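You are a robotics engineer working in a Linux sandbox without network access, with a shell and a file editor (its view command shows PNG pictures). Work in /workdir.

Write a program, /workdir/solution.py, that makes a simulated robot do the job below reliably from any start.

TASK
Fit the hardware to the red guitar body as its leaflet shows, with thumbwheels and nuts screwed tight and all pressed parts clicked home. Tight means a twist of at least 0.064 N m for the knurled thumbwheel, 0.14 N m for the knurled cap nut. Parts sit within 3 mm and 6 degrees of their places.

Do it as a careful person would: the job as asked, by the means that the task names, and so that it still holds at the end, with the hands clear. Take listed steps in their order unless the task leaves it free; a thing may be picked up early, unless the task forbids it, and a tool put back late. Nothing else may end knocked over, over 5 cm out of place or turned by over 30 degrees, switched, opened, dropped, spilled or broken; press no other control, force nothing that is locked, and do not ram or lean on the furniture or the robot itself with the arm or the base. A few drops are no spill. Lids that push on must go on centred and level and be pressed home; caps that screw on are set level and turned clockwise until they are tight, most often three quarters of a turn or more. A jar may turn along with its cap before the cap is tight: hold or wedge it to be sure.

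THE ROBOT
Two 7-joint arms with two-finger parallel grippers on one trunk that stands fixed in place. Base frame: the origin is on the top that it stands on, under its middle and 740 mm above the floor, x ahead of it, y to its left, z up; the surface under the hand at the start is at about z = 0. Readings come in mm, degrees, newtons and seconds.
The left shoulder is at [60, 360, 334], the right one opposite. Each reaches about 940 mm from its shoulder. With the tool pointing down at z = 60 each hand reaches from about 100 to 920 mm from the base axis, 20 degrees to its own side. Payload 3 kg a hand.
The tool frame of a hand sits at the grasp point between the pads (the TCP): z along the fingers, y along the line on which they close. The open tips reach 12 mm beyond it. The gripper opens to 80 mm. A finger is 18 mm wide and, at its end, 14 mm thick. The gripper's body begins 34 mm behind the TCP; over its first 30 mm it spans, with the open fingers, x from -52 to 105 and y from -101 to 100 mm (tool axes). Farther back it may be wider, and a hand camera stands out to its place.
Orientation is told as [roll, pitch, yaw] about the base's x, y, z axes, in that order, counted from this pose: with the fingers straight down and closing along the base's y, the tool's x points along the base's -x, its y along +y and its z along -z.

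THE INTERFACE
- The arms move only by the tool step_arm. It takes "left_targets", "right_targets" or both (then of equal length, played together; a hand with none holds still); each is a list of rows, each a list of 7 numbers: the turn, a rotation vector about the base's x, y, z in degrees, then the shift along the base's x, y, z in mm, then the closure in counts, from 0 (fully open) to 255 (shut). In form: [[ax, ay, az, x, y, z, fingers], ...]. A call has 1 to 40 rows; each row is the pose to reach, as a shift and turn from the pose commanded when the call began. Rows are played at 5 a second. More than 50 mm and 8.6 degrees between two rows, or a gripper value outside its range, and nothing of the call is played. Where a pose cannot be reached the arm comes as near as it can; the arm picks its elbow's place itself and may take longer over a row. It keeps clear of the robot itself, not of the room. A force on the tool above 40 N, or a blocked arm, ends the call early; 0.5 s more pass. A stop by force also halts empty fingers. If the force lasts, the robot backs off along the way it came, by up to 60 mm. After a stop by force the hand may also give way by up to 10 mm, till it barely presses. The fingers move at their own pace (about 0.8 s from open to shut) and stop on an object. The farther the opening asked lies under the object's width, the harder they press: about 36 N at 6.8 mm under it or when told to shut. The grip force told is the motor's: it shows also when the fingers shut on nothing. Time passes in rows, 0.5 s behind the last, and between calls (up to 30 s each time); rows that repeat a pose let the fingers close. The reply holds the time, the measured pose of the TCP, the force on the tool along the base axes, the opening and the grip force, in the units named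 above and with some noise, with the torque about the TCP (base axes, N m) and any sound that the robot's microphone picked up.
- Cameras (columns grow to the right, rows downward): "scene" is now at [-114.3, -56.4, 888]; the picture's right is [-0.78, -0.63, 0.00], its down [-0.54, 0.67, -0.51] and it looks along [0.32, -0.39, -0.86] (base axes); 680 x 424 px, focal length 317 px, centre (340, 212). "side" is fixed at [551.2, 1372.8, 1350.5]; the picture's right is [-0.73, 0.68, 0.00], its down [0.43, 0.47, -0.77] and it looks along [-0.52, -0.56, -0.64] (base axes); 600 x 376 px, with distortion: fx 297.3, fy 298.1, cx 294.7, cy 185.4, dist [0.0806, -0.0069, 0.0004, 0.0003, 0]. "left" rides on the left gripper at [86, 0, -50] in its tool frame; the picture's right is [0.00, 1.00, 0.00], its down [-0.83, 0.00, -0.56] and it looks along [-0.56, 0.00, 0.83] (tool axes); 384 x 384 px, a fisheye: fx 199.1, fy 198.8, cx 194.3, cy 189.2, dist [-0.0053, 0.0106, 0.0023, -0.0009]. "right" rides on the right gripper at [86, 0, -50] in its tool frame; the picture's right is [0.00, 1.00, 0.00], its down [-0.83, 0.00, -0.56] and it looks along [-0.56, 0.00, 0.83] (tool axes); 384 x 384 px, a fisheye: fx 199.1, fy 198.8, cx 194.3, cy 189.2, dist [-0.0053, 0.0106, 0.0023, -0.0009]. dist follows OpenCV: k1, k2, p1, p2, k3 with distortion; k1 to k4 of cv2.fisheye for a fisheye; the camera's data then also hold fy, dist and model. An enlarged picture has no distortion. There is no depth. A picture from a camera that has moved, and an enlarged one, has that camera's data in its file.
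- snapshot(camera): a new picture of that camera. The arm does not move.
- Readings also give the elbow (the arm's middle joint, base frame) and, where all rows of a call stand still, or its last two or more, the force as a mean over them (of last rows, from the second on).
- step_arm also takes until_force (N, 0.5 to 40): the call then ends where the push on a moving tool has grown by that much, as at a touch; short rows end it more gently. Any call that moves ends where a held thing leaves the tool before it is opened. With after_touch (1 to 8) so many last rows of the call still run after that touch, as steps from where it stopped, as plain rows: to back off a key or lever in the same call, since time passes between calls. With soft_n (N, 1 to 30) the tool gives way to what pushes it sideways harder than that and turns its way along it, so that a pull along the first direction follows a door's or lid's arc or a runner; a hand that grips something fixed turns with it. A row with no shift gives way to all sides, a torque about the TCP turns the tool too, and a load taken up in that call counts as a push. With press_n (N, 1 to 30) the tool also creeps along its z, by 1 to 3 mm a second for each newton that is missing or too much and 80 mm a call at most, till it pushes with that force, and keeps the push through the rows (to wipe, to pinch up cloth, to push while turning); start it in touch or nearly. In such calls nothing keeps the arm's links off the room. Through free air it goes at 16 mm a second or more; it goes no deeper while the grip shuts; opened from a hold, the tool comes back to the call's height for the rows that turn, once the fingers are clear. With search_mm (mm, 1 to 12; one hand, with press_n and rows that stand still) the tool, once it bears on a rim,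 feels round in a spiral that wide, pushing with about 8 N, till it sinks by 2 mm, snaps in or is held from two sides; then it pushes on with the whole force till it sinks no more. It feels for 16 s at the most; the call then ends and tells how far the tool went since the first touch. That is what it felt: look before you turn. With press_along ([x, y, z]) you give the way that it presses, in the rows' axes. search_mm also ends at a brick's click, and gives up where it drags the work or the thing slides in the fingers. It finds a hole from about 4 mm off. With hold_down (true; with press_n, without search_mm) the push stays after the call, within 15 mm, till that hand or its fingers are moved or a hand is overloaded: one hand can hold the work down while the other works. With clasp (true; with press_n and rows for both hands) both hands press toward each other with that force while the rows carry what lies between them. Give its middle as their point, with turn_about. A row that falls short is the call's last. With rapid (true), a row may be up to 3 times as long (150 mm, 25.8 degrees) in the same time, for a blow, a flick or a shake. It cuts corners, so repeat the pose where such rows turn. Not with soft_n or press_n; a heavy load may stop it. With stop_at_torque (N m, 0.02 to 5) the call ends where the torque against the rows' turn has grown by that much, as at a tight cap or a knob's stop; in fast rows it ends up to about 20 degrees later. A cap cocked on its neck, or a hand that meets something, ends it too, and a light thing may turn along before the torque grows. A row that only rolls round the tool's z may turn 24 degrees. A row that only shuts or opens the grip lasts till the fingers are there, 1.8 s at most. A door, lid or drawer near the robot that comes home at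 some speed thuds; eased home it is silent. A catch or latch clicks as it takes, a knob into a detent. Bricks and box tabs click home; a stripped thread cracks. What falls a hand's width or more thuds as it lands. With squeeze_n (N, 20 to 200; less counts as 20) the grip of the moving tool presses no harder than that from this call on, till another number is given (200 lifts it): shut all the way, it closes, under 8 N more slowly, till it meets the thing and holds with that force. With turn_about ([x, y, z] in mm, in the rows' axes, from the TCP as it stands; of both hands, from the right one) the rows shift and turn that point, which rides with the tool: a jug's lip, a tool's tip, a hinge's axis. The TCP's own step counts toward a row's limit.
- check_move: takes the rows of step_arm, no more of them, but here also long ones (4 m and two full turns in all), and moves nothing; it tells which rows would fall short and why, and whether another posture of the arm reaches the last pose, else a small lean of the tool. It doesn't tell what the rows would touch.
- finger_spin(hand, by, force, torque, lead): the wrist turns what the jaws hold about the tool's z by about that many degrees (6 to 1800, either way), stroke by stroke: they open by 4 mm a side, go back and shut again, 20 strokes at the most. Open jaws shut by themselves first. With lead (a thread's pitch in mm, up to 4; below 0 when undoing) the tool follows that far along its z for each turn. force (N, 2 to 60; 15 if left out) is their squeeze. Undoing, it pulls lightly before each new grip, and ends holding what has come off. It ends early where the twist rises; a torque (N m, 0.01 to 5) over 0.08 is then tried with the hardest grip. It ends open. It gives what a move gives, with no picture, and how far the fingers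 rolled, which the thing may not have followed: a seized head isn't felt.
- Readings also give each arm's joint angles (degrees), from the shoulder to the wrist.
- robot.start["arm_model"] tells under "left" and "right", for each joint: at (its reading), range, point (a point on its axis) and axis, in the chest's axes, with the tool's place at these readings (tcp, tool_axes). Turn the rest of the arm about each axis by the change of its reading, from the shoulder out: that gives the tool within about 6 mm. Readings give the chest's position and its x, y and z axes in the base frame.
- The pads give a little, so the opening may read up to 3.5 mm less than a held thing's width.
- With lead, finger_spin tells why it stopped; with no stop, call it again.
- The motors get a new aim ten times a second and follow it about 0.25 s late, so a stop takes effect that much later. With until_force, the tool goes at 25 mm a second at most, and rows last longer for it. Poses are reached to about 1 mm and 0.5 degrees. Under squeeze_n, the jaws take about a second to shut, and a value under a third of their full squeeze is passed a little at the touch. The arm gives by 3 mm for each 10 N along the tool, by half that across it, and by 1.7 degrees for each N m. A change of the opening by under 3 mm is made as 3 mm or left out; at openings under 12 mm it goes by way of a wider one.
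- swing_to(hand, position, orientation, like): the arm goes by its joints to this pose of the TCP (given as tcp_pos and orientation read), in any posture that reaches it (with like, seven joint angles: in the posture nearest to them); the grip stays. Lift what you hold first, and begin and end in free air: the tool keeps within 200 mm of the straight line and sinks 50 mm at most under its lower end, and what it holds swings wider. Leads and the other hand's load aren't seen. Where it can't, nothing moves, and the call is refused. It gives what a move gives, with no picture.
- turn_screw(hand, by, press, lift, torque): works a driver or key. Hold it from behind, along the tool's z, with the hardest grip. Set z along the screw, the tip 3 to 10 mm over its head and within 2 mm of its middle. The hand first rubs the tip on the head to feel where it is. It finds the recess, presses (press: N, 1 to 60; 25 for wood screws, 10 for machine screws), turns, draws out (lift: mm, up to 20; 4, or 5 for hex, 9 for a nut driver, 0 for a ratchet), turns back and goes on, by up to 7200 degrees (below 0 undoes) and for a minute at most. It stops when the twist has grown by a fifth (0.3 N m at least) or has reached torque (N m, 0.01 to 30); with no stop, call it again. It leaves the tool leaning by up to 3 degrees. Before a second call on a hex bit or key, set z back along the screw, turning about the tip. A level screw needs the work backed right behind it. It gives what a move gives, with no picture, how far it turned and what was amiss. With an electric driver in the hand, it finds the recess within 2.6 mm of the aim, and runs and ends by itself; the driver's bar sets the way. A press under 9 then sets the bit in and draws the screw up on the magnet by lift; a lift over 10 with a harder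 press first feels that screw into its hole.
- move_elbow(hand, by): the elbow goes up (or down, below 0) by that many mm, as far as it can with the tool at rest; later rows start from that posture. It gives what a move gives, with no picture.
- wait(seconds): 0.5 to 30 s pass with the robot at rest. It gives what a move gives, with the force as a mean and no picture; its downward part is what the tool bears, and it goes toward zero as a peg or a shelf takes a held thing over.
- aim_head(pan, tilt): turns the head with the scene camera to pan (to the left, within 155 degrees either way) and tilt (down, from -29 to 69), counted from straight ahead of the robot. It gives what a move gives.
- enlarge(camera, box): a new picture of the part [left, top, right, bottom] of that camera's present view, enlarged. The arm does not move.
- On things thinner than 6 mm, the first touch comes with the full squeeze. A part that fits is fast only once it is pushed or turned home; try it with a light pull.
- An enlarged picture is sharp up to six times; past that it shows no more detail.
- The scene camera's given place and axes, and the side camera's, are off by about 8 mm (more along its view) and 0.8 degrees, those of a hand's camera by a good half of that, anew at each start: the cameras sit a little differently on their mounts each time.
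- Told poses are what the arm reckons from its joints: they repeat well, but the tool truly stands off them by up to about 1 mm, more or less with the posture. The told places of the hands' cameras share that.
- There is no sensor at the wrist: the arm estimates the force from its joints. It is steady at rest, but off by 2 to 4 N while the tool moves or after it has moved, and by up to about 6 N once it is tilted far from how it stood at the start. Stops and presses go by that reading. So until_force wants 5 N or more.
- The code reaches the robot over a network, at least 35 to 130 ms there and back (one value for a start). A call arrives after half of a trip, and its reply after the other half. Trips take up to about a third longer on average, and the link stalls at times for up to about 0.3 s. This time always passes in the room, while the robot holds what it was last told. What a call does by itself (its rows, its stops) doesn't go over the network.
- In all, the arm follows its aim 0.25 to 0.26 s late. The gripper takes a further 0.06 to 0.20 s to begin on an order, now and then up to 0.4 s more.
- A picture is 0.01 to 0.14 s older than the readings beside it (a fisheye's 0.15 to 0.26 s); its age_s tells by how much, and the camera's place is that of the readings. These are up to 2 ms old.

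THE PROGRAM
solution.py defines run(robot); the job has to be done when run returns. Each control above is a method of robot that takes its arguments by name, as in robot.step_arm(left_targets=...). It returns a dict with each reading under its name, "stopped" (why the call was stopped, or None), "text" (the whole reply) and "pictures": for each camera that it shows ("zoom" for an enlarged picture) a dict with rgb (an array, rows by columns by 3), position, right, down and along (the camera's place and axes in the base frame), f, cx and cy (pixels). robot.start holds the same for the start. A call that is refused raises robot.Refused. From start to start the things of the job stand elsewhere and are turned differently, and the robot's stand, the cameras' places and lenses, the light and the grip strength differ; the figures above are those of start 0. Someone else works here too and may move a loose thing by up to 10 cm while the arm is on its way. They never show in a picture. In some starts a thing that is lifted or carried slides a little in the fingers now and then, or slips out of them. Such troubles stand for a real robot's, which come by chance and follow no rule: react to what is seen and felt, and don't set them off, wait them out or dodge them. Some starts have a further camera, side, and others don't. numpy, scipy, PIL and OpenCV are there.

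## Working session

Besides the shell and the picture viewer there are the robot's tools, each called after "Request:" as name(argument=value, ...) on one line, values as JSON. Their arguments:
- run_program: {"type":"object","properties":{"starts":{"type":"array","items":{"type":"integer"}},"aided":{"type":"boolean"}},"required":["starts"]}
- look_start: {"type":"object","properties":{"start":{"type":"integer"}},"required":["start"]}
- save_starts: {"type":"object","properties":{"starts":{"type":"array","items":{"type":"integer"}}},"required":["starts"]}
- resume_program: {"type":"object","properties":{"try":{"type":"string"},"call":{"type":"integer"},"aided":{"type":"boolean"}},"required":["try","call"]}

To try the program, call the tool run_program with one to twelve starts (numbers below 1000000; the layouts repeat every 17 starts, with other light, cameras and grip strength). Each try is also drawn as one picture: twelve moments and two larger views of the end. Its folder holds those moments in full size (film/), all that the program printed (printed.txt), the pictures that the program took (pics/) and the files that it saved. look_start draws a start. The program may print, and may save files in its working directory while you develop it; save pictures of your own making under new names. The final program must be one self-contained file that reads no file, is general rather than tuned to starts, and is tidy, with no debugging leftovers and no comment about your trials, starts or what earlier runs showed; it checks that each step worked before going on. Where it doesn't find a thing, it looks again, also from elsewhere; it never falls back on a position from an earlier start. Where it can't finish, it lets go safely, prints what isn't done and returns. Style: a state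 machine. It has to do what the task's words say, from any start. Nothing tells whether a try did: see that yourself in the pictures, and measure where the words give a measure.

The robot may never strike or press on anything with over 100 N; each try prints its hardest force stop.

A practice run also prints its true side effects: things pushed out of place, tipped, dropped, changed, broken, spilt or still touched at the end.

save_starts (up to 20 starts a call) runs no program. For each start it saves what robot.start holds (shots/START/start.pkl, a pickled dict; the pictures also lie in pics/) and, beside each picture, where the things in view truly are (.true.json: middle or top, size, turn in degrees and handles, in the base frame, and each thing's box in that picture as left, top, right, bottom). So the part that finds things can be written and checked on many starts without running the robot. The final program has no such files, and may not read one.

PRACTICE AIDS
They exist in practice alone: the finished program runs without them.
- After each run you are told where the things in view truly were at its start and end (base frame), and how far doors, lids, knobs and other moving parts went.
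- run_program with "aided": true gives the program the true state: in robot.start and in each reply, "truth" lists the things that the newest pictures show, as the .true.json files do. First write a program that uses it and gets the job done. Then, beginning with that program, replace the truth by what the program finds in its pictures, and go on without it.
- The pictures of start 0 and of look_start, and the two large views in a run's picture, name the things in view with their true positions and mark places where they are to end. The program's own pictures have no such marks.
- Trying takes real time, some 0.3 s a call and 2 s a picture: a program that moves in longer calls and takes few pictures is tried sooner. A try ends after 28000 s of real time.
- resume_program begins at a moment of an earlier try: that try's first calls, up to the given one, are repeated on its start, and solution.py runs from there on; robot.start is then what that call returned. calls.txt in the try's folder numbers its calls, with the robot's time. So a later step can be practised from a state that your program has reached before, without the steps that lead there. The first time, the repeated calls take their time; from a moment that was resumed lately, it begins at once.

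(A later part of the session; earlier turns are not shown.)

```bash
cd /workdir; cat src/30_room.py src/50_arm.py
```

```text
# ---------------------------------------------------------------------------------- the room

class Room:
    """The workstation round the guitar: its walls, its two leaflets and all that lies on the bench."""

    BENCH_EDGE, WALL_AHEAD, WALL_RIGHT = -435, 369, -454   # in the guitar's frame
    LEAFLETS = ((165.5, -189, 233, 56.5, 345), (79, 499, 1050, 0, 320))   # front, from y, to y, foot, top

    def __init__(self):
        self.guitar = None
        self.parts = []
        self.clutter = []
        self.arm_feet = []
        self.tried = []          # where a part lay, and the tool pose that was tried on it there

    @property
    def loose(self):
        return [part for part in self.parts if not part.fitted]

    @property
    def guitar_outline(self):
        return carry(self.guitar, at_height(GUITAR_OUTLINE, 0))

    def distance(self, points, graze=0.0):
        """Distance from the walls, the leaflets on their stands and the robot's camera mast.

        The leaflets' card needs less of a margin than the rest, by `graze`.
        """
        d = np.hypot(points[..., 0] + 15, points[..., 1]) - 65
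        if self.guitar is None:
            return d
        x, y, z = np.moveaxis(carry(inverse(self.guitar), points) + (0, 0, GUITAR_TOP), -1, 0)
        d = np.minimum(d, np.minimum(self.WALL_AHEAD - x, y - self.WALL_RIGHT))
        for front, first, last, foot, top in self.LEAFLETS:
            before, beside = (front - x) * 0.866 + (z - foot) * 0.5, np.maximum(first - y, y - last)
            sheet = np.maximum(np.maximum(before, np.maximum(foot - z, z - top)), beside + np.clip(-before - 12, 0, 60))
            stand = np.maximum(np.maximum(front - x - 0.5, beside - 9.5), 3 * (z - foot))
            d = np.minimum(d, np.minimum(sheet + graze, stand))
        return d

    def from_feet(self, points):
        """Distance from the space round the arms' feet that the robot keeps its hands out of."""
        x, y = (points[..., axis, None] - np.array(self.arm_feet)[:, axis] for axis in (0, 1))
        return np.maximum(np.hypot(x, y) - 104.5, x - 100.5).min(-1)

    def is_free(self, grid, floor, foot_radius=75):
        """Which cells of a plan lie where a part can stand at that height: on the guitar's top, or off it."""
        outline = self.guitar_outline[:, 1::-1] - grid[0, 0, 1::-1]
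        cell = grid[1, 0, 0] - grid[0, 0, 0]
        guitar = cv2.fillPoly(np.zeros(grid.shape[:2], np.uint8), [np.round(outline / cell).astype(np.int32)], 1)
        local = carry(inverse(self.guitar), grid)
        free = (guitar == (floor >= GUITAR_TOP)) & (self.distance(grid) > 0) & (local[..., 0] > self.BENCH_EDGE)
        for x, y in self.arm_feet:
            free &= np.hypot(grid[..., 0] - x, grid[..., 1] - y) > foot_radius
        for peg in GUITAR_FIXTURES.blocks[-4:]:
            free &= peg.distance(local) > 3
        return free

    def solids(self, without=None):
        """The corner points of every known solid on the bench."""
        yield self.guitar_outline
        yield from self.clutter
        for shape, T in [(GUITAR_FIXTURES, self.guitar)] + [(p.kind.shape, p.pose) for p in self.parts if p is not without]:
            for block, rim, _ in shape.outlines:
                yield carry(T, at_height(rim, block.top))


class Relief:
    """The heights round a place on the bench, and how far a hand keeps from them."""

    SIZE = 660

    def __init__(self, room, centre, without=None, cell=0.6):
        self.room, self.cell, self.corner = room, cell, centre[:2] - self.SIZE * cell / 2
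        heights = np.zeros((self.SIZE, self.SIZE), np.float32)
        for solid in sorted(room.solids(without), key=lambda solid: solid[:, 2].max()):
            cv2.fillPoly(heights, [np.round((solid[:, 1::-1] - self.corner[::-1]) / self.cell).astype(np.int32)],
                         np.ceil(2 * solid[:, 2].max() - 0.1) / 2)
        self.levels = []
        for level in np.unique(heights[heights > 0]):
            solid = (heights >= level).astype(np.uint8)
            outside, inside = (cv2.distanceTransform(mask, cv2.DIST_L2, 5) for mask in (1 - solid, solid))
            self.levels.append((level, ((outside - inside) * self.cell).ravel()))

    def distance(self, points, floor=True):
        """Room to the side; room above counts threefold, since heights are known better."""
        cells = np.clip(np.round((points[..., :2] - self.corner) / self.cell).astype(int), 0, self.SIZE - 1)
        cells = cells[..., 0] * self.SIZE + cells[..., 1]
        d = np.minimum(self.room.distance(points, graze=4), 8 * points[..., 2] - 3 if floor else np.inf)
        d = np.minimum(d, self.room.from_feet(points) + 20)
        for level, sideways in self.levels:
            d = np.minimum(d, np.maximum(sideways[cells], 3 * (points[..., 2] - level)))
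        return d

    def finger_clearance(self, tools, gaps):
        """How far the fingers keep from everything, for each of a stack of tool poses and their openings."""
        finger = hand_skin()[0] + np.multiply.outer(gaps, (0, 0.5, 0))[..., None, :]
        return np.minimum(*(self.distance(carry(tools, finger * (1, side, 1))).min(1) for side in (1, -1)))

    def clearance(self, tools, gaps, part=None, load=()):
        """The same for the whole hand and its load. Of a part that it is to take, only the fingers may come near."""
        body = carry(tools, hand_skin()[1])
        free = np.minimum(self.distance(body), 4 * self.room.from_feet(body))
        if part:
            free = np.minimum(free, part.kind.distance(carry(inverse(part.pose), body)))
        if len(load):
            free = np.c_[free, self.distance(carry(tools, load)) - 1]
        return np.minimum(free.min(1), self.finger_clearance(tools, gaps))


# ---------------------------------------------------------------------------------- the arms

class Arm:
    """Plans and makes the moves of one arm, and takes the pictures of its camera."""

    TRAVEL_FLOOR = 88        # all that travels stays above the guitar and what is fitted to it
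    STROKE = 96              # how far the wrist rolls at a time to turn a screw
    WOUND_UP = -93           # the last joint's angle at the start of such a stroke
    JOINT_COST = np.array([1, 1, 1, 1, 0.7, 0.5, 0.25])
    PARKED = {"right": (0, -45, 0, 95, 0, 90, 0), "left": (-62, -40, 0, 145, 0, 75, 0)}

    def __init__(self, robot, side, room):
        self.robot, self.side, self.room = robot, side, room
        self.kinematics = Kinematics(robot.start, side)
        self.foot = self.kinematics.shoulder[:2, 3]
        room.arm_feet.append(self.foot)
        self.lens = robot.start["pictures"][side]
        self.reply = robot.start
        self.error = np.zeros(9)
        self.calibrated = False
        self.other = None
        self.rest = self.joints      # how this arm stands while the other one works
        self.arrival = self.joints   # where its last journey ended
        self.way = UP                # how the hand gets back up from where it works
        self.closure = 0
        self.settled = True
        self.snapped = False
        self.refused = []            # postures that the robot would not take
        self.load = np.zeros((0, 3))
        self.skin = np.vstack([box_skin(low, high, 30) for low, high in hand_boxes(80)[1:8]])
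        self.random = np.random.default_rng(0)

    def read(self, name):
        return self.reply[f"{self.side}_{name}"]

    @property
    def tool(self):
        roll, pitch, yaw = self.read("orientation")
        return pose(*self.read("tcp_pos"), yaw=yaw, pitch=pitch, roll=roll) @ FINGERS_DOWN

    @property
    def joints(self):
        return np.array(self.read("joint angles"), float)

    # -- planning

    def bulk(self):
        """Centres and radii of balls that cover the arm and its hand at rest."""
        frames = self.kinematics.frames(self.rest)
        hand = carry(frames[0, -1], np.array([(0, -60, -60), (0, 60, -60), (60, 0, -55), (0, 0, -30)]))
        return np.r_[self.kinematics.balls(frames)[0], hand], np.r_[self.kinematics.BALLS[:, 4], [62] * 4]

    def clearance(self, q, travelling=True):
        """How far the arm keeps from the room, the other arm and itself, for each row of joint angles."""
        frames = self.kinematics.frames(q)
        balls, link, radius = self.kinematics.balls(frames), *self.kinematics.BALLS[:, [0, 4]].T
        hand = carry(frames[:, -1], np.r_[self.skin, self.load])
        points = np.concatenate([balls[:, link > 1], hand], 1)
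        radii = np.r_[radius[link > 1], np.zeros(hand.shape[1])]
        outer = np.r_[link[link > 1] > 5, np.ones(hand.shape[1], bool)]
        others, other_radii = self.other.bulk()
        links = radii > 0
        free = [(self.room.distance(points) - radii - np.where(outer, 3, 10) * links)[:, links | travelling].min(1),
                (points[..., 2] - radii - self.TRAVEL_FLOOR)[:, ~outer | travelling].min(1),
                ball_gap(points, radii, others[None], other_radii) - (22 if travelling else 8),
                ball_gap(points[:, outer], radii[outer], balls[:, link < 3], radius[link < 3]),
                ball_gap(balls[:, link == 5], radius[link == 5], balls[:, link < 3], radius[link < 3]) - 20]
        return np.min(free, 0)

    def from_refused(self, q):
        return np.min([np.linalg.norm((q - bad) * self.JOINT_COST, axis=-1) for bad in self.refused], 0, initial=99)

    def hover(self, tools):
        """The height of the TCP at which a journey begins or ends with the tool turned like this."""
        return self.TRAVEL_FLOOR + 16 - (tools[..., 2, :3] @ np.r_[self.skin, self.load].T).min(-1)

    def plan(self, first, *onward, rolling=False):
        """The best posture at `first` from which the tool can go on through the other poses, and its cost.

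        With the upper arm upright and the elbow turned aside the arm is unsteady. Rolling the wrist to and fro makes
        any turned elbow drift there, unless the wrist is bent over backward.
        """
        postures = self.kinematics.postures(first, 2)
        cramped = np.linalg.norm((first, *onward)[-1][:2, 3] - self.foot) < 215    # no room to bend the wrist over
        q = postures = postures[(np.abs(postures[:, 4]) < (115 if cramped else 160)) & (self.from_refused(postures) > 8)]
        if not len(q):
            return None, np.inf
        free, slack = self.clearance(q), self.kinematics.room_to_limits(q)
        for T in onward:
            good = free > 3
            if not good.any():
                return None, np.inf
            postures, free, slack = postures[good], free[good], slack[good]
            q, reached = self.kinematics.follow(q[good], T)
            free = np.minimum(free, np.where(reached, self.clearance(q, travelling=False), -1))
            slack = np.minimum(slack, self.kinematics.room_to_limits(q))
        upright = np.where(rolling & (np.abs(q[:, 4]) < 110), 4, np.exp(-(q[:, 1] / 12) ** 2))
        cost = (0.3 * np.linalg.norm((postures - self.joints) * self.JOINT_COST, axis=1)
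                + 0.4 * np.abs(postures[:, [0, 2, 4]]).sum(1) + 2 * np.maximum(0, 16 - free)
                + np.interp(self.kinematics.room_to_limits(q), (2, 6, 12), (130, 30, 0)) + 4 * np.maximum(0, 9 - slack)
                + 100 * upright * np.sin(np.radians(q[:, 2])) ** 2 + 0.3 * rolling * np.abs(q[:, 6] - self.WOUND_UP))
        cost[(free <= 3) | (slack <= 2)] = np.inf
        return (postures[cost.argmin()], cost.min()) if np.isfinite(cost.min()) else (None, np.inf)

    def passable(self, a, b):
        """Whether the joints can go straight from a to b; ends that lie close to something may be left."""
        length = np.abs((b - a) * self.JOINT_COST).max()
        share = np.linspace(0, 1, 3 + int(length / 2))
        path = a + share[:, None] * (b - a)
        return all((free >= np.minimum(free[0] + share * length / 4, free[-1] + (1 - share) * length / 4).clip(max=9) - 1).all()
                   for free in (self.clearance(path), self.from_refused(path) + 0 * share))

    def route(self, goal):
        """Postures that lead to the goal, or None: a tree is grown from each end until the two meet."""
        trees = [[[self.joints]], [[goal]]]
        low, high = self.kinematics.low + 6, self.kinematics.high - 6
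        meeting = [trees[0][0], trees[1][0]]
        for attempt in range(4000):
            if meeting and self.passable(meeting[0][-1], meeting[1][-1]):
                return self.shorten(meeting[0] + meeting[1][::-1])
            share = self.random.random()
            aim = self.joints + share * (goal - self.joints) + self.random.normal(0, min(90, 12 + attempt / 3), 7)
            aim, meeting = np.clip(aim, low, high), None
            branch = self.nearest(trees[attempt % 2], aim)
            step = aim - branch[-1]
            new = branch[-1] + step * min(1, 45 / np.linalg.norm(step * self.JOINT_COST))
            if self.clearance(new)[0] > 8 and self.passable(branch[-1], new):
                trees[attempt % 2].append(branch + [new])
                meeting = [self.nearest(tree, new) for tree in trees]
        return None

    def nearest(self, tree, q):
        return tree[np.linalg.norm((np.array([branch[-1] for branch in tree]) - q) * self.JOINT_COST, axis=1).argmin()]

    def shorten(self, path):
        short = [path[0]]
        while len(path) > 1:
            far = next(k for k in range(len(path) - 1, 0, -1) if k == 1 or self.passable(path[0], path[k]))
            path = path[far:]
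            short.append(path[0])
        return short

    # -- moving

    def call(self, name, **arguments):
        try:
            self.reply = getattr(self.robot, name)(**arguments)
        except self.robot.Refused as refusal:
            raise Setback(f"{name} was refused: {refusal}")
        self.settled = name == "wait"
        self.snapped |= "snap" in self.reply["text"].partition("heard")[2]
        return self.reply["stopped"]

    def settle(self):
        if not self.settled:
            self.call("wait", seconds=0.5)

    def swing(self, q):
        """One stage of a journey, in halves if need be; False if the robot will not take that posture."""
        T = self.kinematics.frames(q)[0, -1] @ FINGERS_DOWN
        angles = Rotation.from_matrix(T[:3, :3]).as_euler("xyz", degrees=True)
        try:
            stopped = self.call("swing_to", hand=self.side, position=T[:3, 3].tolist(), orientation=angles.tolist(),
                                like=q.tolist())
        except Setback:
            if np.abs(q - self.joints).max() > 12:
                return self.swing((self.joints + q) / 2) and self.swing(q)
            self.refused.append(q)
            return False
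        if stopped:
            raise Setback(f"the swing was stopped: {stopped}")
        return np.abs(self.joints - q).max() < 30

    def journey(self, goal):
        """Swings to a posture through free air, in stages short enough to stay on the checked path; False if it cannot."""
        for _ in range(6):
            path, stages = self.from_refused(goal) > 4 and self.route(goal), []
            if not path:
                break
            for a, b in zip(path, path[1:]):
                stages += list(np.linspace(a, b, 2 + int(np.abs((b - a) * self.JOINT_COST).max() / 45))[1:])
            if all(self.swing(q) for q in stages):
                self.arrival, self.way = goal, UP
                self.settle()
                return True
        return False

    def travel(self, goal):
        if not self.journey(goal):
            raise Setback(f"the {self.side} arm cannot swing there")

    def go(self, T):
        """Travels to a tool pose; False if the arm cannot."""
        posture, _ = self.plan(T)
        return posture is not None and self.journey(posture)

    def park(self):
        self.rest = np.array(self.PARKED[self.side], float)
        self.travel(self.rest)

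    def rows(self, target, pace, start=None):
        start = self.tool if start is None else start
        step = np.r_[turn_between(start, target), target[:3, 3] - start[:3, 3]]
        count = int(np.ceil(max(np.linalg.norm(step[3:]) / pace, np.linalg.norm(step[:3]) / 7, 1)))
        return [[*(step * k / count).tolist(), self.closure] for k in range(1, count + 1)]

    def play(self, rows, **options):
        return self.call("step_arm", **{f"{self.side}_targets": rows}, **options)

    def move(self, target, pace=30, **options):
        """Moves the tool in a straight line at `pace` mm a row; returns why it stopped, if it did."""
        while True:
            rows = self.rows(target, pace)
            stopped = self.play(rows[:40], **options)
            if stopped or len(rows) <= 40:
                return stopped

    def glide(self, target, pace=30):
        """A straight move that has to get there untouched."""
        stopped = self.move(target, pace)
        if stopped or np.linalg.norm(self.tool[:3, 3] - target[:3, 3]) > 12:
            raise Setback(f"the move fell short: {stopped or 'out of reach'}")

    def ease(self, target, pace=30, within=0.25):
        """Moves the tool to a pose and takes up what the motors fall short by."""
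        for _ in range(4):
            self.settle()
            if (np.linalg.norm(self.tool[:3, 3] - target[:3, 3]) < 4 * within
                    and max(apart(self.tool, target), np.linalg.norm(turn_between(self.tool, target))) < within):
                break
            self.glide(target, pace)

    def rise(self, by=np.inf):
        """Draws the hand back up; if the arm cannot do that in a straight line, to where its last journey ended."""
        height = min(self.hover(self.tool), self.tool[2, 3] + by)
        if self.tool[2, 3] < height - 1:
            stopped = self.move(pose(*(height - self.tool[2, 3]) * self.way) @ self.tool, pace=15)
            if stopped or (self.tool[2, 3] < height - 12 and not self.swing(self.arrival)):
                raise Setback(f"the hand does not get up: {stopped or 'out of reach'}")

    def press(self, force, rows=8, **options):
        return self.play([[0, 0, 0, 0, 0, 0, self.closure]] * rows, press_n=force, **options)

    def relax(self):
        """Takes back the push that is left after a touch or a press."""
        self.settle()
        if self.read("ft_force")[2] > 6:
            self.move(raised(self.tool, 0.3 * (self.read("ft_force")[2] - 2)), pace=3)

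    def set_gap(self, gap):
        self.closure = int(np.clip(round(255 * (1 - gap / 80)), 0, 255))
        self.play([[0, 0, 0, 0, 0, 0, self.closure]])

    # -- looking

    def look(self, point, half):
        """A picture that reaches about `half` mm round a point."""
        self.settle()
        local = carry(inverse(self.tool @ CAMERA @ twist(self.error[:6])), np.array(point, float))
        corners = (local[:2] + half * np.linalg.norm(local) / local[2] * np.array([(-1, -1), (-1, 1), (1, -1), (1, 1)]))
        off_axis = np.linalg.norm(corners, axis=1, keepdims=True)
        pixels = self.lens["f"] * unit(corners) * np.arctan2(off_axis, local[2]) + (self.lens["cx"], self.lens["cy"])
        size = self.lens["rgb"].shape[0]
        side = int(np.clip(np.ptp(pixels, axis=0).mean(), size / 6, size))
        left, top = np.clip(np.round(pixels.mean(0) - side / 2), 0, size - side).astype(int).tolist()
        reply = self.robot.enlarge(camera=self.side, box=[left, top, left + side, top + side])
        return View(reply["pictures"]["zoom"], self.error, self.read("finger_gap"))

    def in_sight(self, q, point):
        """Whether the camera sees a point past the room and both arms."""
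        frames = self.kinematics.frames(q)
        eye = (frames[0, -1] @ CAMERA)[:3, 3]
        ray = (eye + np.linspace(0.1, 0.9, 17)[:, None] * (point - eye))[None]
        own = self.kinematics.BALLS[:, 0] < 5
        others, radii = self.other.bulk()
        return min(self.room.distance(ray).min() + 10, ball_gap(ray, np.zeros(17), others[None], radii)[0],
                   ball_gap(ray, np.zeros(17), self.kinematics.balls(frames)[:, own], self.kinematics.BALLS[own, 4])[0]) > 0

    def face(self, point, distance, yaws=range(-135, 181, 45), pitch=24):
        """Takes the camera to where it looks down on a point, as steeply as it can; False if it cannot."""
        point, best, chosen = np.array(point, float), np.inf, None
        for slant in (0, 15, 30, 45):
            for yaw, bearing in itertools.product(yaws, range(0, 360, 45) if slant else [0]):
                if 4 * slant >= best:
                    break
                ray = pose(yaw=bearing, pitch=slant)[:3, 2]
                aim = twist((0, 0, 0, *(slant * np.cross(UP, ray) / max(np.hypot(*ray[:2]), 1e-9))))
                camera = aim @ pose(yaw=yaw, pitch=pitch) @ FINGERS_DOWN @ CAMERA
                camera[:3, 3] = point + distance * ray
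                q, cost = self.plan(camera @ inverse(CAMERA))
                cost += 4 * slant
                if cost < best and self.in_sight(q, point):
                    best, chosen = cost, q
        return chosen is not None and self.journey(chosen)


def ball_gap(points, radii, centres, centre_radii):
    """The least gap between two sets of balls, for each row."""
    square = dot(points, points)[:, :, None] + dot(centres, centres)[:, None] - 2 * points @ np.swapaxes(centres, 1, 2)
    return (np.sqrt(np.maximum(square, 0)) - radii[:, None] - centre_radii).min((1, 2))
```

```bash
cd /workdir; cat src/60_grasp.py
```

```text
# ---------------------------------------------------------------------------------- choosing grasps

@dataclass
class Grasp:
    """A way to take a part, or with `push` a way to nudge it: the tool's pose in the part's frame, and its opening.

    A nudge meets the part's side or, as a `drag`, its crown. The arm and its posture are filled in once it is chosen.
    """
    grip: Grip
    tool: np.ndarray
    gap: float
    cost: float
    push: np.ndarray = None
    drag: bool = False
    arm: Arm = None
    posture: np.ndarray = None


def way_out(room, tools):
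    """The tool's shift for each mm that it rises: straight up, but near an arm's foot also outward, along the pads."""
    offsets = tools[..., None, :2, 3] - room.arm_feet
    distances = np.linalg.norm(offsets, axis=-1, keepdims=True)
    outward = (offsets / distances * (distances < 270)).sum(-2)
    along = unit(tools[..., :2, 0])
    slope = np.maximum(0.35, dot(outward, tools[..., :2, 2]) / tools[..., 2, 2])
    sideways = (slope * dot(outward, along))[..., None] * along
    return np.concatenate([sideways, np.ones_like(sideways[..., :1])], -1)


def backed(room, tools, height):
    """Tool poses, drawn back on their way out by a height."""
    tools = tools.copy()
    tools[..., :3, 3] += np.asarray(height)[..., None] * way_out(room, tools)
    return tools


def way_in(arm, tools):
    """The poses from the end of a journey down to the tool's pose."""
    return [backed(arm.room, tools, np.maximum(arm.hover(tools) - tools[..., 2, 3], 42)), backed(arm.room, tools, 35), tools]


def crowding(clearance):
    return np.where(clearance > 0.5, 8, 60) * np.maximum(0, 6 - clearance) ** 2


def bite(grip, tool):
    """How far into the pads a grip's faces reach, for a tool pose in the grip's frame."""
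    x, _, z = ((grip.face - tool[:3, 3]) @ tool[:3, :3]).T
    return np.minimum(9 - np.abs(x), 12 - z).max()


def make_grasp(grip, turn, x, tips, skew=0.0, pitch=0.0, aside=0.0):
    """The grasp at a grip with the hand turned, shifted along the faces, skewed and pitched.

    A hand that stands `aside` opens wider, and draws the part to its middle as it shuts.
    """
    height = tips + 4 * np.cos(np.radians(pitch)) + 9 * abs(np.sin(np.radians(pitch)))
    tool = pose(x, 0, height, yaw=skew, pitch=pitch) @ pose(z=8) @ FINGERS_DOWN
    gap = np.clip((grip.width + 18 * abs(np.sin(np.radians(skew)))) / np.cos(np.radians(skew)) + 7, 14, 80)
    aside = np.clip(aside, gap / 2 - 40, 40 - gap / 2)
    cost = 2 * abs(x) + 0.08 * pitch ** 2 + 0.25 * skew ** 2 + 3 * abs(aside) + 25 * max(0, 5.5 - bite(grip, tool)) ** 2.5
    return Grasp(grip, grip.frame @ pose(yaw=turn) @ tool @ pose(y=aside), gap + 2 * abs(aside), cost)


def end_grasps(kind):
    """The grasps at one end of a long part that let the other end stick out beyond the fingers."""
    grip = kind.grips[0]
    return [replace(make_grasp(grip, turn, grip.length / 2 - 5, 1, pitch=pitch), cost=5 * (52 - pitch))
            for pitch in (52, 48, 44, 38) for turn in (0, 180)]


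RAKES = (TAILPIECE, BRIDGE)
FINGERTIP = box_skin(np.array((-9, 0, 12)), np.array((9, 14.5, 12)), 1.5)


def fingertips(opening):
    """Points on the fingertip that the opening's sign tells, or on both if the opening is small, and the fingers' gap."""
    if abs(opening) < 45:
        return FINGERTIP * (1, 2, 1) - (0, 14.5, 0), 0
    gap = min(abs(opening), 80)
    return (FINGERTIP + (0, gap / 2, 0)) * (1, np.sign(opening), 1), gap


def make_nudge(kind, tips, gap, drag, bearing, length, yaw, pitch, roll, x, y):
    """A stroke that moves a part with the points `tips` of the hand.

    A drag meets the part's crown at x, y; a push comes x across the part's middle, at the height y.
    """
    tool, stroke = pose(yaw=yaw, pitch=pitch, roll=roll) @ FINGERS_DOWN, pose(yaw=bearing)
    tips = carry(tool, tips)
    shift = -np.r_[tips[tips[:, 2] < tips[:, 2].min() + 8, :2].mean(0), tips[:, 2].min()]
    if drag:
        shift += (x * (kind.crown.length / 2 + 8), y * (kind.crown.width / 2 + 8), 0)
        outside = np.maximum(kind.crown.distance(tips + shift) + 2, 0)
        nearest = np.argmin(100 * outside + tips[:, 2] + 0.01 * tips @ stroke[:3, 0])
        contact = tips[nearest] + shift
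        shift[2] += kind.crown.top - contact[2]
        tipping = kind.body.distance(contact + 0.5 * kind.crown.top * stroke[:3, 0])
        cost = 60 + 150 * (not kind.symmetry) + 150 * outside[nearest] + 40 * max(0, tipping + 1) + 10 * contact[2]
    else:
        rim, normals = (points @ stroke[:2, :2] for points in kind.rim)
        back = np.flatnonzero(normals[:, 0] < -0.05)
        back = back[np.argsort(rim[back, 1])]
        shift += 12 * x * stroke[:3, 1] + (1.2 + abs(y) * (kind.body.top - 3.7)) * UP
        along, across, height = ((tips + shift) @ stroke[:3, :3]).T
        across = across + np.array([[-2.5], [0], [2.5]])
        ahead = (along - np.interp(across, rim[back, 1], rim[back, 0]) - 100 * np.maximum(height - kind.body.top + 2.2, 0)
                 - 10 * np.maximum(np.abs(across) - 0.95 * rim[back[-1], 1], 0))
        met = across[range(3), ahead.argmax(1)]
        glance = np.maximum(np.abs(np.interp(met, rim[back, 1], normals[back, 1])), np.abs(met) / kind.radius).mean()
        length = min(length, 6 + 7 / (glance + 0.02)) + 3
        shift -= (max(ahead[1].max(), along.min()) + 3) * stroke[:3, 0]
        cost = 400 * glance ** 2 + 4 * height[ahead[1].argmax()] + 150 * max(0, height.min() - kind.body.top + 3)
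    tool[:3, 3] = shift
    return Grasp(None, tool, gap, cost + 0.06 * (pitch ** 2 + roll ** 2), push=length * stroke[:3, 0], drag=drag)


def cheapest(arm, options, tries=60, rolling=False):
    """Of (cost, tool pose, item) options, the one that the arm does best: its whole cost, posture and item."""
    best, tried = (np.inf, None, None), []
    for cost, tool, item in sorted(options, key=lambda option: option[0]):
        if cost + 40 > best[0] or len(tried) > tries:
            break
        if any(np.abs(tool - other)[:3, :3].max() < 0.06 and apart(tool, other) < 5 for other in tried):
            continue
        posture, effort = arm.plan(*way_in(arm, tool), rolling=rolling)
        tried.append(tool)
        if cost + effort < best[0]:
            best = cost + effort, posture, item
    return best


class Approach:
    """Finds the best way to get at a part among its surroundings."""

    def __init__(self, arms, room, part, random):
        self.arms, self.room, self.part, self.random = arms, room, part, random
        self.relief = Relief(room, part.pose[:3, 3], part)

    def best_of(self, arm, grasps, surcharge=0):
        options = [(grasp.cost, self.part.pose @ grasp.tool, grasp) for grasp in grasps if grasp.cost < 1200]
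        cost, posture, grasp = cheapest(arm, options)
        return replace(grasp or Grasp(None, None, 0, 0), cost=cost + surcharge, arm=arm, posture=posture)

    def to_fit(self):
        """The best grasp for fitting the part; its cost is infinite if there is none."""
        return self.best_of(self.arms[0], self.square(self.arms[0]))

    def to_move(self):
        """The best grasp for getting the part to a better place."""
        best = self.to_fit()
        for surcharge, arm in zip((0, 100), self.arms):
            if best.cost > surcharge + 150:
                best = min(best, self.best_of(arm, self.slanted(arm), surcharge), key=lambda grasp: grasp.cost)
        return best

    def to_nudge(self, best):
        """The best stroke of the fingertips, unless the grasp `best` is better."""
        for surcharge, arm in zip((300, 400), self.arms):
            if best.cost > surcharge + 150:
                nudges = [nudge for drag in {False, bool(self.part.kind.crown)} for nudge in self.nudges(arm, fingertips, drag)]
                best = min(best, self.best_of(arm, nudges, surcharge), key=lambda grasp: grasp.cost)
        return best

    def to_wield(self):
        """The best grasp for using the part as a rake."""
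        return self.best_of(self.arms[0], self.weigh(self.arms[0], end_grasps(self.part.kind), self.part))

    def to_rake(self, rake, held):
        """The best stroke with the far end of a held part."""
        skin = carry(held, rake.kind.skin(1.5, 7))
        end = skin[skin[:, 2] > skin[:, 2].max() - 22]
        return self.best_of(self.arms[0], self.nudges(self.arms[0], lambda _: (end, rake.kind.body.width), False))

    def is_within_grasp(self):
        """Whether the right hand, once it is empty, will get round the part with ease."""
        arm = copy.copy(self.arms[0])
        arm.load = arm.load[:0]
        return self.best_of(arm, self.slanted(arm)).cost < 280

    def elbow_room(self, tool, gap):
        """The shortest shift that frees the held part and the fingers from what they touch, or lie under."""
        rim = carry(self.part.pose, at_height(self.part.kind.body.outline()[0], self.part.kind.body.top))
        shifts = ground_grid((0, 0), 8, 2, 0).reshape(-1, 3)
        free = np.minimum(self.relief.distance(rim + shifts[:, None]).min(1),
                          self.relief.clearance(np.array([pose(*shift) for shift in shifts]) @ tool, gap))
        return shifts[np.argmax(np.minimum(free, 2) - 0.2 * np.linalg.norm(shifts, axis=1))]

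    def hardship(self, arm, tools, gaps, part):
        """What tool poses cost for passing things narrowly, for being out of reach and for having been tried in vain."""
        hover, near, _ = way_in(arm, tools)
        clearance = self.relief.clearance(tools, gaps, part, arm.load)
        slanted = (np.linalg.norm(near[:, :2, 3] - tools[:, :2, 3], axis=1) > 1) & (clearance > 0)
        if slanted.any():
            passing = self.relief.clearance((tools + 0.7 * (near - tools))[slanted], gaps[slanted], load=arm.load)
            clearance[slanted] = np.minimum(clearance[slanted], passing)
        cost = crowding(clearance) + crowding(np.minimum(arm.kinematics.reach(tools), arm.kinematics.reach(hover)) + 3)
        for place, tried in self.room.tried:
            if apart(place, self.part.pose) < 4:
                cost += 200 * np.exp(-np.square(tools - tried)[:, :3, :3].sum((1, 2)) / 0.1)
        return cost

    def weigh(self, arm, grasps, part):
        """Adds to each grasp's cost what its surroundings make it cost, also by hiding the part from the camera."""
        tools = part.pose @ np.array([grasp.tool for grasp in grasps])
        gaps, widths = np.array([(grasp.gap, grasp.grip.width) for grasp in grasps]).T
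        top = carry(part.pose, part.kind.body.top * UP)
        eyes = (backed(self.room, tools, 40) @ CAMERA)[:, None, :3, 3]
        blind = self.relief.distance(top + np.arange(10, 90, 8)[:, None] * unit(eyes - top)).min(1) < 0
        costs = self.hardship(arm, tools, gaps, part) + crowding(self.relief.finger_clearance(tools, widths) + 4)
        for grasp, cost in zip(grasps, costs + 70 * blind):
            grasp.cost += cost
        return grasps

    def square(self, arm):
        """The grasps that serve to fit the part."""
        kind, lowest = self.part.kind, 0.9 - self.part.pose[2, 3]
        grasps = [replace(make_grasp(grip, turn, x, max(grip.tips, lowest)), cost=2 * abs(x))
                  for grip in kind.grips if grip.tips is not None
                  for turn in range(0, 360, 180 if kind.symmetry else 10) for x in {0, grip.near, -grip.near}]
        return self.weigh(arm, grasps, self.part)

    def breed(self, first, spread, make, brood=250):
        """Draws values about the first ones, then again and again about the best; keeps one for each way of the hand."""
        means, best = first, {}
        for narrowing in (1, *np.geomspace(0.5, 0.02, 11)):
            values = means + narrowing * spread * self.random.normal(size=means.shape)
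            for row, grasp in zip(values, make(values)):
                way = tuple(np.round(grasp.tool[:2, :3] * (0, 3, 6)).ravel())
                if way not in best or grasp.cost < best[way][0].cost:
                    best[way] = grasp, row
            ranked = sorted(best.values(), key=lambda entry: entry[0].cost)
            means = np.resize([row for _, row in ranked[:int(8 + 60 * narrowing)]], (brood, len(spread)))
        return [grasp for grasp, _ in ranked]

    def slanted(self, arm):
        """Grasps for a tight place."""
        kind = self.part.kind

        def make(index, turn, x, rise, skew, pitch, aside):
            grip = kind.grips[int(index)]
            tips = grip.foot + 1 + np.clip(rise, 0, 1) * (grip.top - grip.foot - 3)
            skew = np.clip(skew, -40, 40) * min(1, grip.length / grip.width)
            return make_grasp(grip, turn, x * (grip.length + 14), tips, skew, np.clip(pitch, -56, 56),
                              aside - np.clip(aside, -10, 10))

        first = np.array([(k % len(kind.grips), 180 * self.random.integers(2), 0, 0.3, 0, 0, 0) for k in range(1000)])
        spread = np.array([0, 120 * (not kind.symmetry), 0.3, 0.4, 18, 25, 20])
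        return self.breed(first, spread, lambda values: self.weigh(arm, [make(*row) for row in values], self.part))

    @cached_property
    def way_to_go(self):
        """A plan that tells how far the part has to slide from each cell till it lies in the open."""
        centre, room = self.part.pose[:3, 3], self.room
        grid = ground_grid(centre, 300, 3, centre[2] + 1)
        free = Relief(room, centre, self.part, cell=1).distance(grid, floor=False) - self.part.kind.body.width / 2
        in_the_open = (free > 35) & (room.distance(grid + 60 * UP) > 90) & (room.from_feet(grid) > 130)
        step = np.float32(np.where(free > -3, 3 + np.clip(6 - free, 0, 6), 300))
        far = np.float32(~in_the_open) * 1e4
        for _ in range(140):
            straight, diagonal = (cv2.erode(far, cv2.getStructuringElement(shape, (3, 3)))
                                  for shape in (cv2.MORPH_CROSS, cv2.MORPH_RECT))
            far = np.minimum(far, np.minimum(straight + step, diagonal + 1.41 * step))
        return far

    def nudges(self, arm, tips, drag):
        """Strokes along a free way that bring the part nearer to the open. `tips` gives what makes them, for an opening."""
        part, kind = self.part, self.part.kind
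        rim = carry(part.pose, at_height(kind.body.outline(4)[0], 2))
        touching = min(self.relief.distance(rim).min(), 2)

        def make(values):
            values = np.clip(values, (-90, -np.inf, 6, -np.inf, -45, -30, -1.2, -1), (90, np.inf, 90, np.inf, 45, 30, 1.2, 1))
            nudges = [make_nudge(kind, *tips(row[0]), drag, *row[1:]) for row in values]
            tools, gaps = part.pose @ np.array([nudge.tool for nudge in nudges]), np.array([nudge.gap for nudge in nudges])
            strokes = np.array([nudge.push for nudge in nudges]) @ part.pose[:3, :3].T
            slides = strokes - 3 * unit(strokes) * (not drag)
            gains = self.way_to_go[100, 100] - pick(self.way_to_go, 100 + slides[:, 1::-1] / 3)[:, 0]
            free = self.relief.distance(rim + slides[:, None] * np.linspace(0.1, 1, 7)[:, None, None, None]).min((0, 2))
            costs = (np.array([nudge.cost for nudge in nudges]) + 3000 / np.maximum(gains, 2) + 10 * np.maximum(0, 2 - gains)
                     + 100 * np.maximum(0, touching - 0.7 - free))
            worst = self.hardship(arm, tools, gaps, part)
            for share in (1, 0.5, 0.25, 0.75):
                hopeful = costs + worst < 2500
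                if hopeful.any():
                    moved = tools[hopeful]
                    moved[:, :3, 3] += share * strokes[hopeful]
                    worst[hopeful] = np.maximum(worst[hopeful], self.hardship(arm, moved, gaps[hopeful], None))
            for nudge, cost in zip(nudges, costs + worst):
                nudge.cost = cost
            return nudges

        return self.breed(np.tile((0, 0, 25, 0, 0, 0, 0, 0), (3000, 1)), np.array([60, 120, 25, 120, 18, 9, 0.5, 0.5]), make, 500)


def choose_spot(arm, fitting_arm, room, part, held, gap):
    """A roomy place on the mat to set a part down: the posture above it and the part's pose there."""
    centre = carry(room.guitar, np.array([0.0, 60, -GUITAR_TOP]))
    relief, kind = Relief(room, centre, part, cell=2), part.kind
    spots = ground_grid(centre, (330, 420), 15, 1).reshape(-1, 3)
    room_around = np.minimum(relief.distance(spots, floor=False), room.distance(spots + 150 * UP) - 40) - kind.radius
    reach, own_reach = (np.linalg.norm(spots[:, :2] - one.foot, axis=1) for one in (fitting_arm, arm))
    costs = (3 * np.maximum(0, 75 - room_around) + 3 * np.maximum(0, np.abs(reach - 520) - 190)
             + 0.08 * np.linalg.norm(spots - part.pose[:3, 3], axis=1))
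    costs += 3 * np.maximum(0, 110 - spots[:, 0]) + 3 * np.maximum(0, 200 - room.from_feet(spots))
    costs[(room_around < 12) | (np.abs(own_reach - 520) > 240)] = np.inf
    square = make_grasp(kind.grips[0], 0, 0, max(kind.grips[0].tips, 1)).tool
    options, taken = [], []
    for k in np.argsort(costs)[:400]:
        if np.isfinite(costs[k]) and len(taken) < 14 and all(np.linalg.norm(spots[k] - spot) > 55 for spot in taken):
            taken.append(spots[k])
            poses = pose(*spots[k, :2]) @ offsets(yaw=range(0, 360, 30))
            clearance = np.minimum(relief.clearance(poses @ inverse(held), gap),
                                   relief.clearance(poses @ square, gap))
            cost = costs[k] + crowding(clearance - 4)
            if kind is TAILPIECE:
                wielding = np.array([poses @ grasp.tool for grasp in end_grasps(kind)[:2]])
                cost += np.min([crowding(np.minimum(relief.clearance(tools, gap), fitting_arm.kinematics.reach(tools)) - 4)
                                for tools in wielding], 0).clip(0, 200)
            options += [option for option, free in zip(zip(cost, poses @ inverse(held), poses), clearance) if free > 1]
    return cheapest(arm, options)[1:]
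```

```bash
cd /workdir; sed -n 1,330p src/70_job.py
```

```text
# ---------------------------------------------------------------------------------- the job

State = Enum("State", "START FIND_GUITAR SURVEY SIGHT SEEK CHOOSE PLAN LOCATE NUDGE PICK RAKE SET_DOWN CARRY INSERT SNAP "
                      "RELEASE SCREW PRESS CHECK RECOVER FINISH DONE")


class Job:
    """The state machine. Each state is the method of its name and returns the next state.

    The right arm fits each part from a square grasp. A part that lies too awkwardly for that is a chore:
    either arm first moves it into the open. Where the fingers do not get round it, it is raked out with the
    end of a long part, or nudged out with the fingertips.
    """

    PATIENCE = 40        # strikes that one seat may cost
    COMFORTABLE = 350    # the highest cost of a grasp with which a part is fitted

    def __init__(self, robot):
        self.room, self.seats = Room(), leaflet()
        self.arms = self.right, self.left = Arm(robot, "right", self.room), Arm(robot, "left", self.room)
        self.right.other, self.left.other = self.left, self.right
        self.arm = self.right
        self.random = np.random.default_rng(0)
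        self.chores = []             # the last one is done first
        self.strikes = self.surveys = 0
        self.part = self.grasp = None
        self.stuck = None            # the part that is to be raked out with this one
        self.held = None             # the part's pose in the tool frame, while it is in the hand
        self.first_sight = None      # that pose as the hand's camera saw it after the grip, and how sure that was
        self.place = None            # the seat's pose as the part is turned to go in, in the guitar's frame
        self.guitar = None           # the guitar's pose as it was last seen from close above the seat
        self.inserted = False        # whether the part has been let go in its seat
        self.fast = False            # whether it has been felt to be home or tight
        self.reworks = 0             # how often it has been pressed or screwed since

    @property
    def seat(self):
        """The first seat of the leaflet that is still empty."""
        return next((seat for seat in self.seats if not seat.done), None)

    @property
    def wanted(self):
        return Counter(seat.kind for seat in self.seats if not seat.done)

    def run(self):
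        state = State.START
        while state is not State.DONE:
            try:
                following = getattr(self, state.name.lower())()
            except Setback as setback:
                print(f"{state.name}{f' ({self.part.kind.name})' if self.part else ''}: {setback}")
                self.strikes += 1
                following = State.DONE if state is State.FINISH else State.RECOVER
            state = State.FINISH if self.strikes > self.PATIENCE and following is not State.DONE else following

    # -- finding things

    def start(self):
        """Takes the left hand up and out of the way."""
        T = self.left.tool
        T[0, 3], T[2, 3] = min(T[0, 3], 400), 420
        self.left.move(T)
        self.left.park()
        self.right.rest = np.array(Arm.PARKED["right"], float)
        return State.FIND_GUITAR

    def find_guitar(self):
        for x, y, z in ((400, -300, 380), (380, -80, 420), (340, -420, 450), (400, 150, 420)):
            if self.arm.go(pose(x, y, z, pitch=24) @ FINGERS_DOWN):
                view = self.arm.look((x - 20, y, GUITAR_TOP), 450)
                rough = spot_guitar(view)
                if rough is not None:
                    self.room.guitar, _, _ = fit_guitar([view], GUITAR_CAVITIES, rough, self.arm.error)
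                    self.calibrate(self.arm, [view])
                    return State.SURVEY
        raise Setback("the guitar is not in sight")

    def survey(self):
        """Looks over the whole bench for the parts that are still to be fitted, each time from other places."""
        room, self.part = self.room, None
        self.take_up(self.right)
        self.arm.set_gap(80)
        shift = ((0, 0, 0), (-60, 80, 0), (45, 130, 0))[self.surveys % 3]
        views = [self.arm.look(point, 140) for point in self.viewpoints() + shift if self.arm.face(point, 380)]
        centre, half = carry(room.guitar, np.array([-35.0, 110, 0])), (400, 565)
        sightings = find_parts(views, room, centre, half, self.wanted)
        if self.surveys:
            sightings += find_parts(views, room, centre, half, {self.seat.kind: 2}, (0, GUITAR_TOP))
        fitted = [part for part in room.parts if part.fitted]
        room.parts = fitted + sift(sightings + [replace(part, score=0) for part in room.loose], self.wanted, fitted)
        room.clutter = find_clutter(views, room, centre, half)
        self.chores = [part for kind in reversed(self.wanted) for part in room.loose
                       if part.kind is kind and self.will_be_awkward(part)]
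        self.surveys += 1
        return State.CHOOSE

    def sight(self):
        """Looks at the part from close above."""
        place = self.part.pose[:3, 3]
        self.arm.set_gap(80)
        if self.arm.face(place, 240):
            view = self.arm.look(place, self.part.kind.radius + 50)
            if self.find_again(self.part, [view], 45, [place[2]]):
                self.part.sighted = True
                return State.CHOOSE
        return State.SEEK

    def seek(self):
        """Looks from several sides round the place where the part was."""
        part, former, views = self.part, self.part.pose, []
        self.take_up(self.right)
        self.arm.set_gap(80)
        nearest = sorted(self.viewpoints(), key=lambda point: abs(np.linalg.norm(point[:2] - former[:2, 3]) - 120))
        for point in (former[:3, 3], *nearest[:4]):
            if self.arm.face(point, 380):
                views.append(self.arm.look((point + former[:3, 3]) / 2, 170))
                if len(views) > 1 and self.find_again(part, views, 190, {former[2, 3], part.kind.rest, 0, GUITAR_TOP}):
                    part.sighted = apart(part.pose, former) < 10
                    return State.CHOOSE
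        self.room.parts.remove(part)
        self.strikes += 3
        return State.SURVEY

    # -- choosing what to do

    def choose(self):
        """Takes on the next chore, or else the part for the next seat that is easiest to get."""
        self.chores = [part for part in self.chores if part.tries <= 10]
        self.part, self.stuck = self.chores[-1] if self.chores else None, None
        if self.part:
            return State.PLAN if self.part.sighted else State.SIGHT
        if not self.seat:
            return State.FINISH
        options = [(Approach(self.arms, self.room, part, self.random).to_fit(), part)
                   for part in self.room.loose if part.kind is self.seat.kind]
        if not options:
            print(f"The {self.seat.kind.name} has not been found.")
            self.strikes += 7
            return State.SURVEY
        self.grasp, self.part = min(options, key=lambda option: (option[0].cost, option[1].tries))
        if self.grasp.cost < self.COMFORTABLE + 20 * self.strikes:
            return State.LOCATE
        self.part.tries = min(self.part.tries, 5)
        self.chores.append(self.part)
        self.strikes += 3
        return State.CHOOSE

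    def plan(self):
        """Finds a way to move an awkward part. If there is none, its nearest neighbour has to go first."""
        part = self.part
        part.tries += 1
        approach = Approach(self.arms, self.room, part, self.random)
        self.grasp = approach.to_move()
        rakes = [other for other in self.room.loose if other.kind in RAKES and other not in self.chores]
        if self.grasp.cost > 450 and rakes and part.tries % 3:
            self.grasp, self.part = min(((Approach(self.arms, self.room, rake, self.random).to_wield(), rake) for rake in rakes),
                                        key=lambda option: option[0].cost + 200 * (option[1].kind is BRIDGE))
            self.chores.append(self.part)
            if self.grasp.cost > self.COMFORTABLE:
                return State.CHOOSE
            self.stuck = part
            return State.LOCATE
        self.grasp = approach.to_nudge(self.grasp)
        if np.isfinite(self.grasp.cost):
            return State.LOCATE
        gaps = {other: other.kind.body.distance(carry(inverse(other.pose) @ part.pose, part.kind.probes)).min()
                for other in self.room.loose if not other.tries and other not in self.chores}
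        if min(gaps.values(), default=np.inf) < 80:
            self.chores.append(min(gaps, key=gaps.get))
        else:
            part.tries += 3
        return State.CHOOSE

    def locate(self):
        """Goes above the part and finds exactly where it lies."""
        arm, part = self.grasp.arm, self.part
        self.room.tried.append((part.pose, part.pose @ self.grasp.tool))
        self.take_up(arm)
        arm.travel(self.grasp.posture)
        arm.set_gap(self.grasp.gap)
        arm.way = way_out(self.room, part.pose @ self.grasp.tool)
        views = self.look_closer([])
        arm.glide(backed(self.room, part.pose @ self.grasp.tool, 35))
        self.look_closer(views)
        part.sighted = False
        return State.PICK if self.grasp.push is None else State.NUDGE

    # -- moving parts

    def nudge(self):
        """Pushes or drags the part out of its corner with the fingertips."""
        self.stroke(self.part, self.grasp, 3 * self.grasp.drag)
        return State.SIGHT

    def pick(self):
        arm, part, grasp = self.arm, self.part, self.grasp
        short = self.reach_down(part.pose @ grasp.tool)
        if short > 2 and not (self.chores and bite(grasp.grip, inverse(part.pose @ grasp.grip.frame) @ arm.tool) > 2.5):
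            raise Setback("the hand did not get down to it")
        arm.set_gap(0)
        if not self.is_holding():
            raise Setback(f"the fingers shut to {arm.read('finger_gap')} mm")
        self.held = gripped(part, grasp.grip, arm.tool)
        self.first_sight = self.see_held(self.held)
        aside = Approach(self.arms, self.room, part, self.random).elbow_room(arm.tool, grasp.grip.width)
        if aside.any():
            arm.move(pose(*aside) @ arm.tool, pace=3, until_force=12)
        arm.load = carry(self.held, part.kind.skin(8))
        arm.rise()
        return State.RAKE if self.stuck else State.SET_DOWN if self.chores else State.CARRY

    def rake(self):
        """Pushes the stuck part toward the open with the far end of the held one, till the fingers can get at it."""
        arm, part = self.arm, self.stuck
        for _ in range(9):
            place = part.pose[:3, 3]
            if not (arm.face(place, 250, pitch=0) and self.follow_slide()
                    and self.find_again(part, [arm.look(place, part.kind.radius + 50)], 45, [place[2]])):
                break
            approach = Approach(self.arms, self.room, part, self.random)
            if approach.is_within_grasp():
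                break
            stroke = approach.to_rake(self.part, self.held)
            if not np.isfinite(stroke.cost):
                break
            self.room.tried.append((part.pose, part.pose @ stroke.tool))
            arm.travel(stroke.posture)
            self.stroke(part, stroke, 1.5)
        part.sighted = False
        return State.SET_DOWN

    def set_down(self):
        """Puts the part in a roomy place, from where it can be taken squarely."""
        arm, part, gap = self.arm, self.part, max(14, self.grasp.grip.width + 7)
        posture, spot = choose_spot(arm, self.right, self.room, part, self.held, gap)
        if spot is None:
            self.held = inverse(self.grasp.tool)
            raise Setback("there is no free place for it as it lies in the fingers")
        arm.travel(posture)
        self.follow_slide()
        tool = spot @ inverse(self.held)
        arm.glide(raised(tool, 35))
        if not arm.move(raised(tool, 6), pace=5, until_force=8):
            arm.move(raised(tool, -1.5), pace=1.5, until_force=8)
        if arm.tool[2, 3] > tool[2, 3] + 5:
            self.room.clutter.append(carry(spot, at_height(part.kind.rim[0], 30)))
            raise Setback("something lies where it was to go")
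        self.let_go(gap)
        part.pose = spot
        self.chores = [chore for chore in self.chores if chore is not part]
        arm.rise()
        return State.CHOOSE

    def carry(self):
        """Brings the part above its seat, turned so that the hand has the most room there."""
        arm, seat = self.arm, self.seat
        places = seat.pose @ offsets(yaw=seat.kind.turns(15))
        tools = self.room.guitar @ raised(places, seat.catch) @ inverse(self.held)
        relief = Relief(self.room, (self.room.guitar @ seat.pose)[:3, 3], self.part)
        costs = crowding(relief.clearance(raised(tools, 1), self.grasp.grip.width + 4))
        _, posture, self.place = cheapest(arm, list(zip(costs, tools, places)), rolling=seat.torque > 0)
        if posture is None or lean(tools[0] @ FINGERS_DOWN) > 8:
            self.chores.append(self.part)
            raise Setback("it cannot be fitted as it lies in the fingers")
        arm.travel(posture)
        self.guitar = self.room.guitar
        return State.INSERT

    # -- fitting parts

    def insert(self):
        """Lines the part up by eye and lowers it till it rests."""
        arm, seat = self.arm, self.seat
        arm.ease(raised(self.seated_tool(), seat.entry + 12), within=0.6)
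        if not self.follow_slide():
            raise Setback("it has shifted in the fingers")
        self.see_guitar()
        seated = self.seated_tool()
        arm.ease(raised(seated, seat.entry + 3), pace=10)
        arm.snapped = False
        arm.move(raised(seated, max(-3, GUITAR_TOP + 12.7 - seated[2, 3])), pace=1.5, until_force=9)
        highest = seat.catch + min(2.5, (seat.entry - seat.catch) / 2)
        if self.height() > highest and self.is_holding() and not arm.snapped:
            arm.press(8, rows=5, search_mm=4)
        if not arm.snapped and (self.height() > highest or not self.is_holding()):
            raise Setback(f"it sticks {self.height():.1f} mm above its seat")
        return State.SNAP if seat.press and seat.kind is not RING else State.RELEASE

    def snap(self):
        """Pushes the held part home."""
        for force in (12, 20, 27):
            if not self.arm.snapped:
                self.arm.press(force)
        return State.RELEASE

    def release(self):
        seat = self.seat
        self.let_go(max(12.5, self.grasp.grip.width + (8 if seat.torque else 4)))
        self.part.pose, self.inserted, self.reworks = self.room.guitar @ self.place, True, 0
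        self.fast = self.arm.snapped if seat.press else not seat.torque
        return State.CHECK if self.fast else State.SCREW if seat.torque else State.PRESS

    def screw(self):
        """Spins the wheel or nut down its thread till it is tight. One that has bound too high is first undone a turn."""
        arm, seat, grip = self.arm, self.seat, self.grasp.grip
        axis = pose(*(self.guitar @ seat.pose)[:3, 3] + (grip.tips + 13.5) * UP)
        self.reworks += 1
        if arm.tool[2, 3] > axis[2, 3] + 20:
            arm.set_gap(grip.width + 8)
            self.come_above(axis, 30, 22)
        for way in [-1] * 4 * self.fast + [1] * 36:
            wind_up = np.clip(arm.joints[6] - Arm.WOUND_UP - Arm.STROKE * (way < 0), -170, 170)
            arm.ease(axis @ pose(yaw=heading(arm.tool @ FINGERS_DOWN) + wind_up) @ FINGERS_DOWN, pace=8, within=0.7)
            stopped = arm.call("finger_spin", hand=arm.side, by=way * Arm.STROKE, force=30, lead=0.8 * way,
                               torque=seat.torque * (1 if way > 0 else 2))
            if arm.read("finger_gap") < grip.width + 6:
                arm.set_gap(grip.width + 8)
            self.fast = way > 0 and "twist" in (stopped or "")
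            if self.fast:
                break
        return State.CHECK

    def press(self):
        """Feels for the part from above with the fingertips, and presses it home."""
        arm, seat = self.arm, self.seat
        x, y, yaw, gap = seat.press or (0, 0, 0, 0)
        self.reworks += 1
        arm.rise()
```

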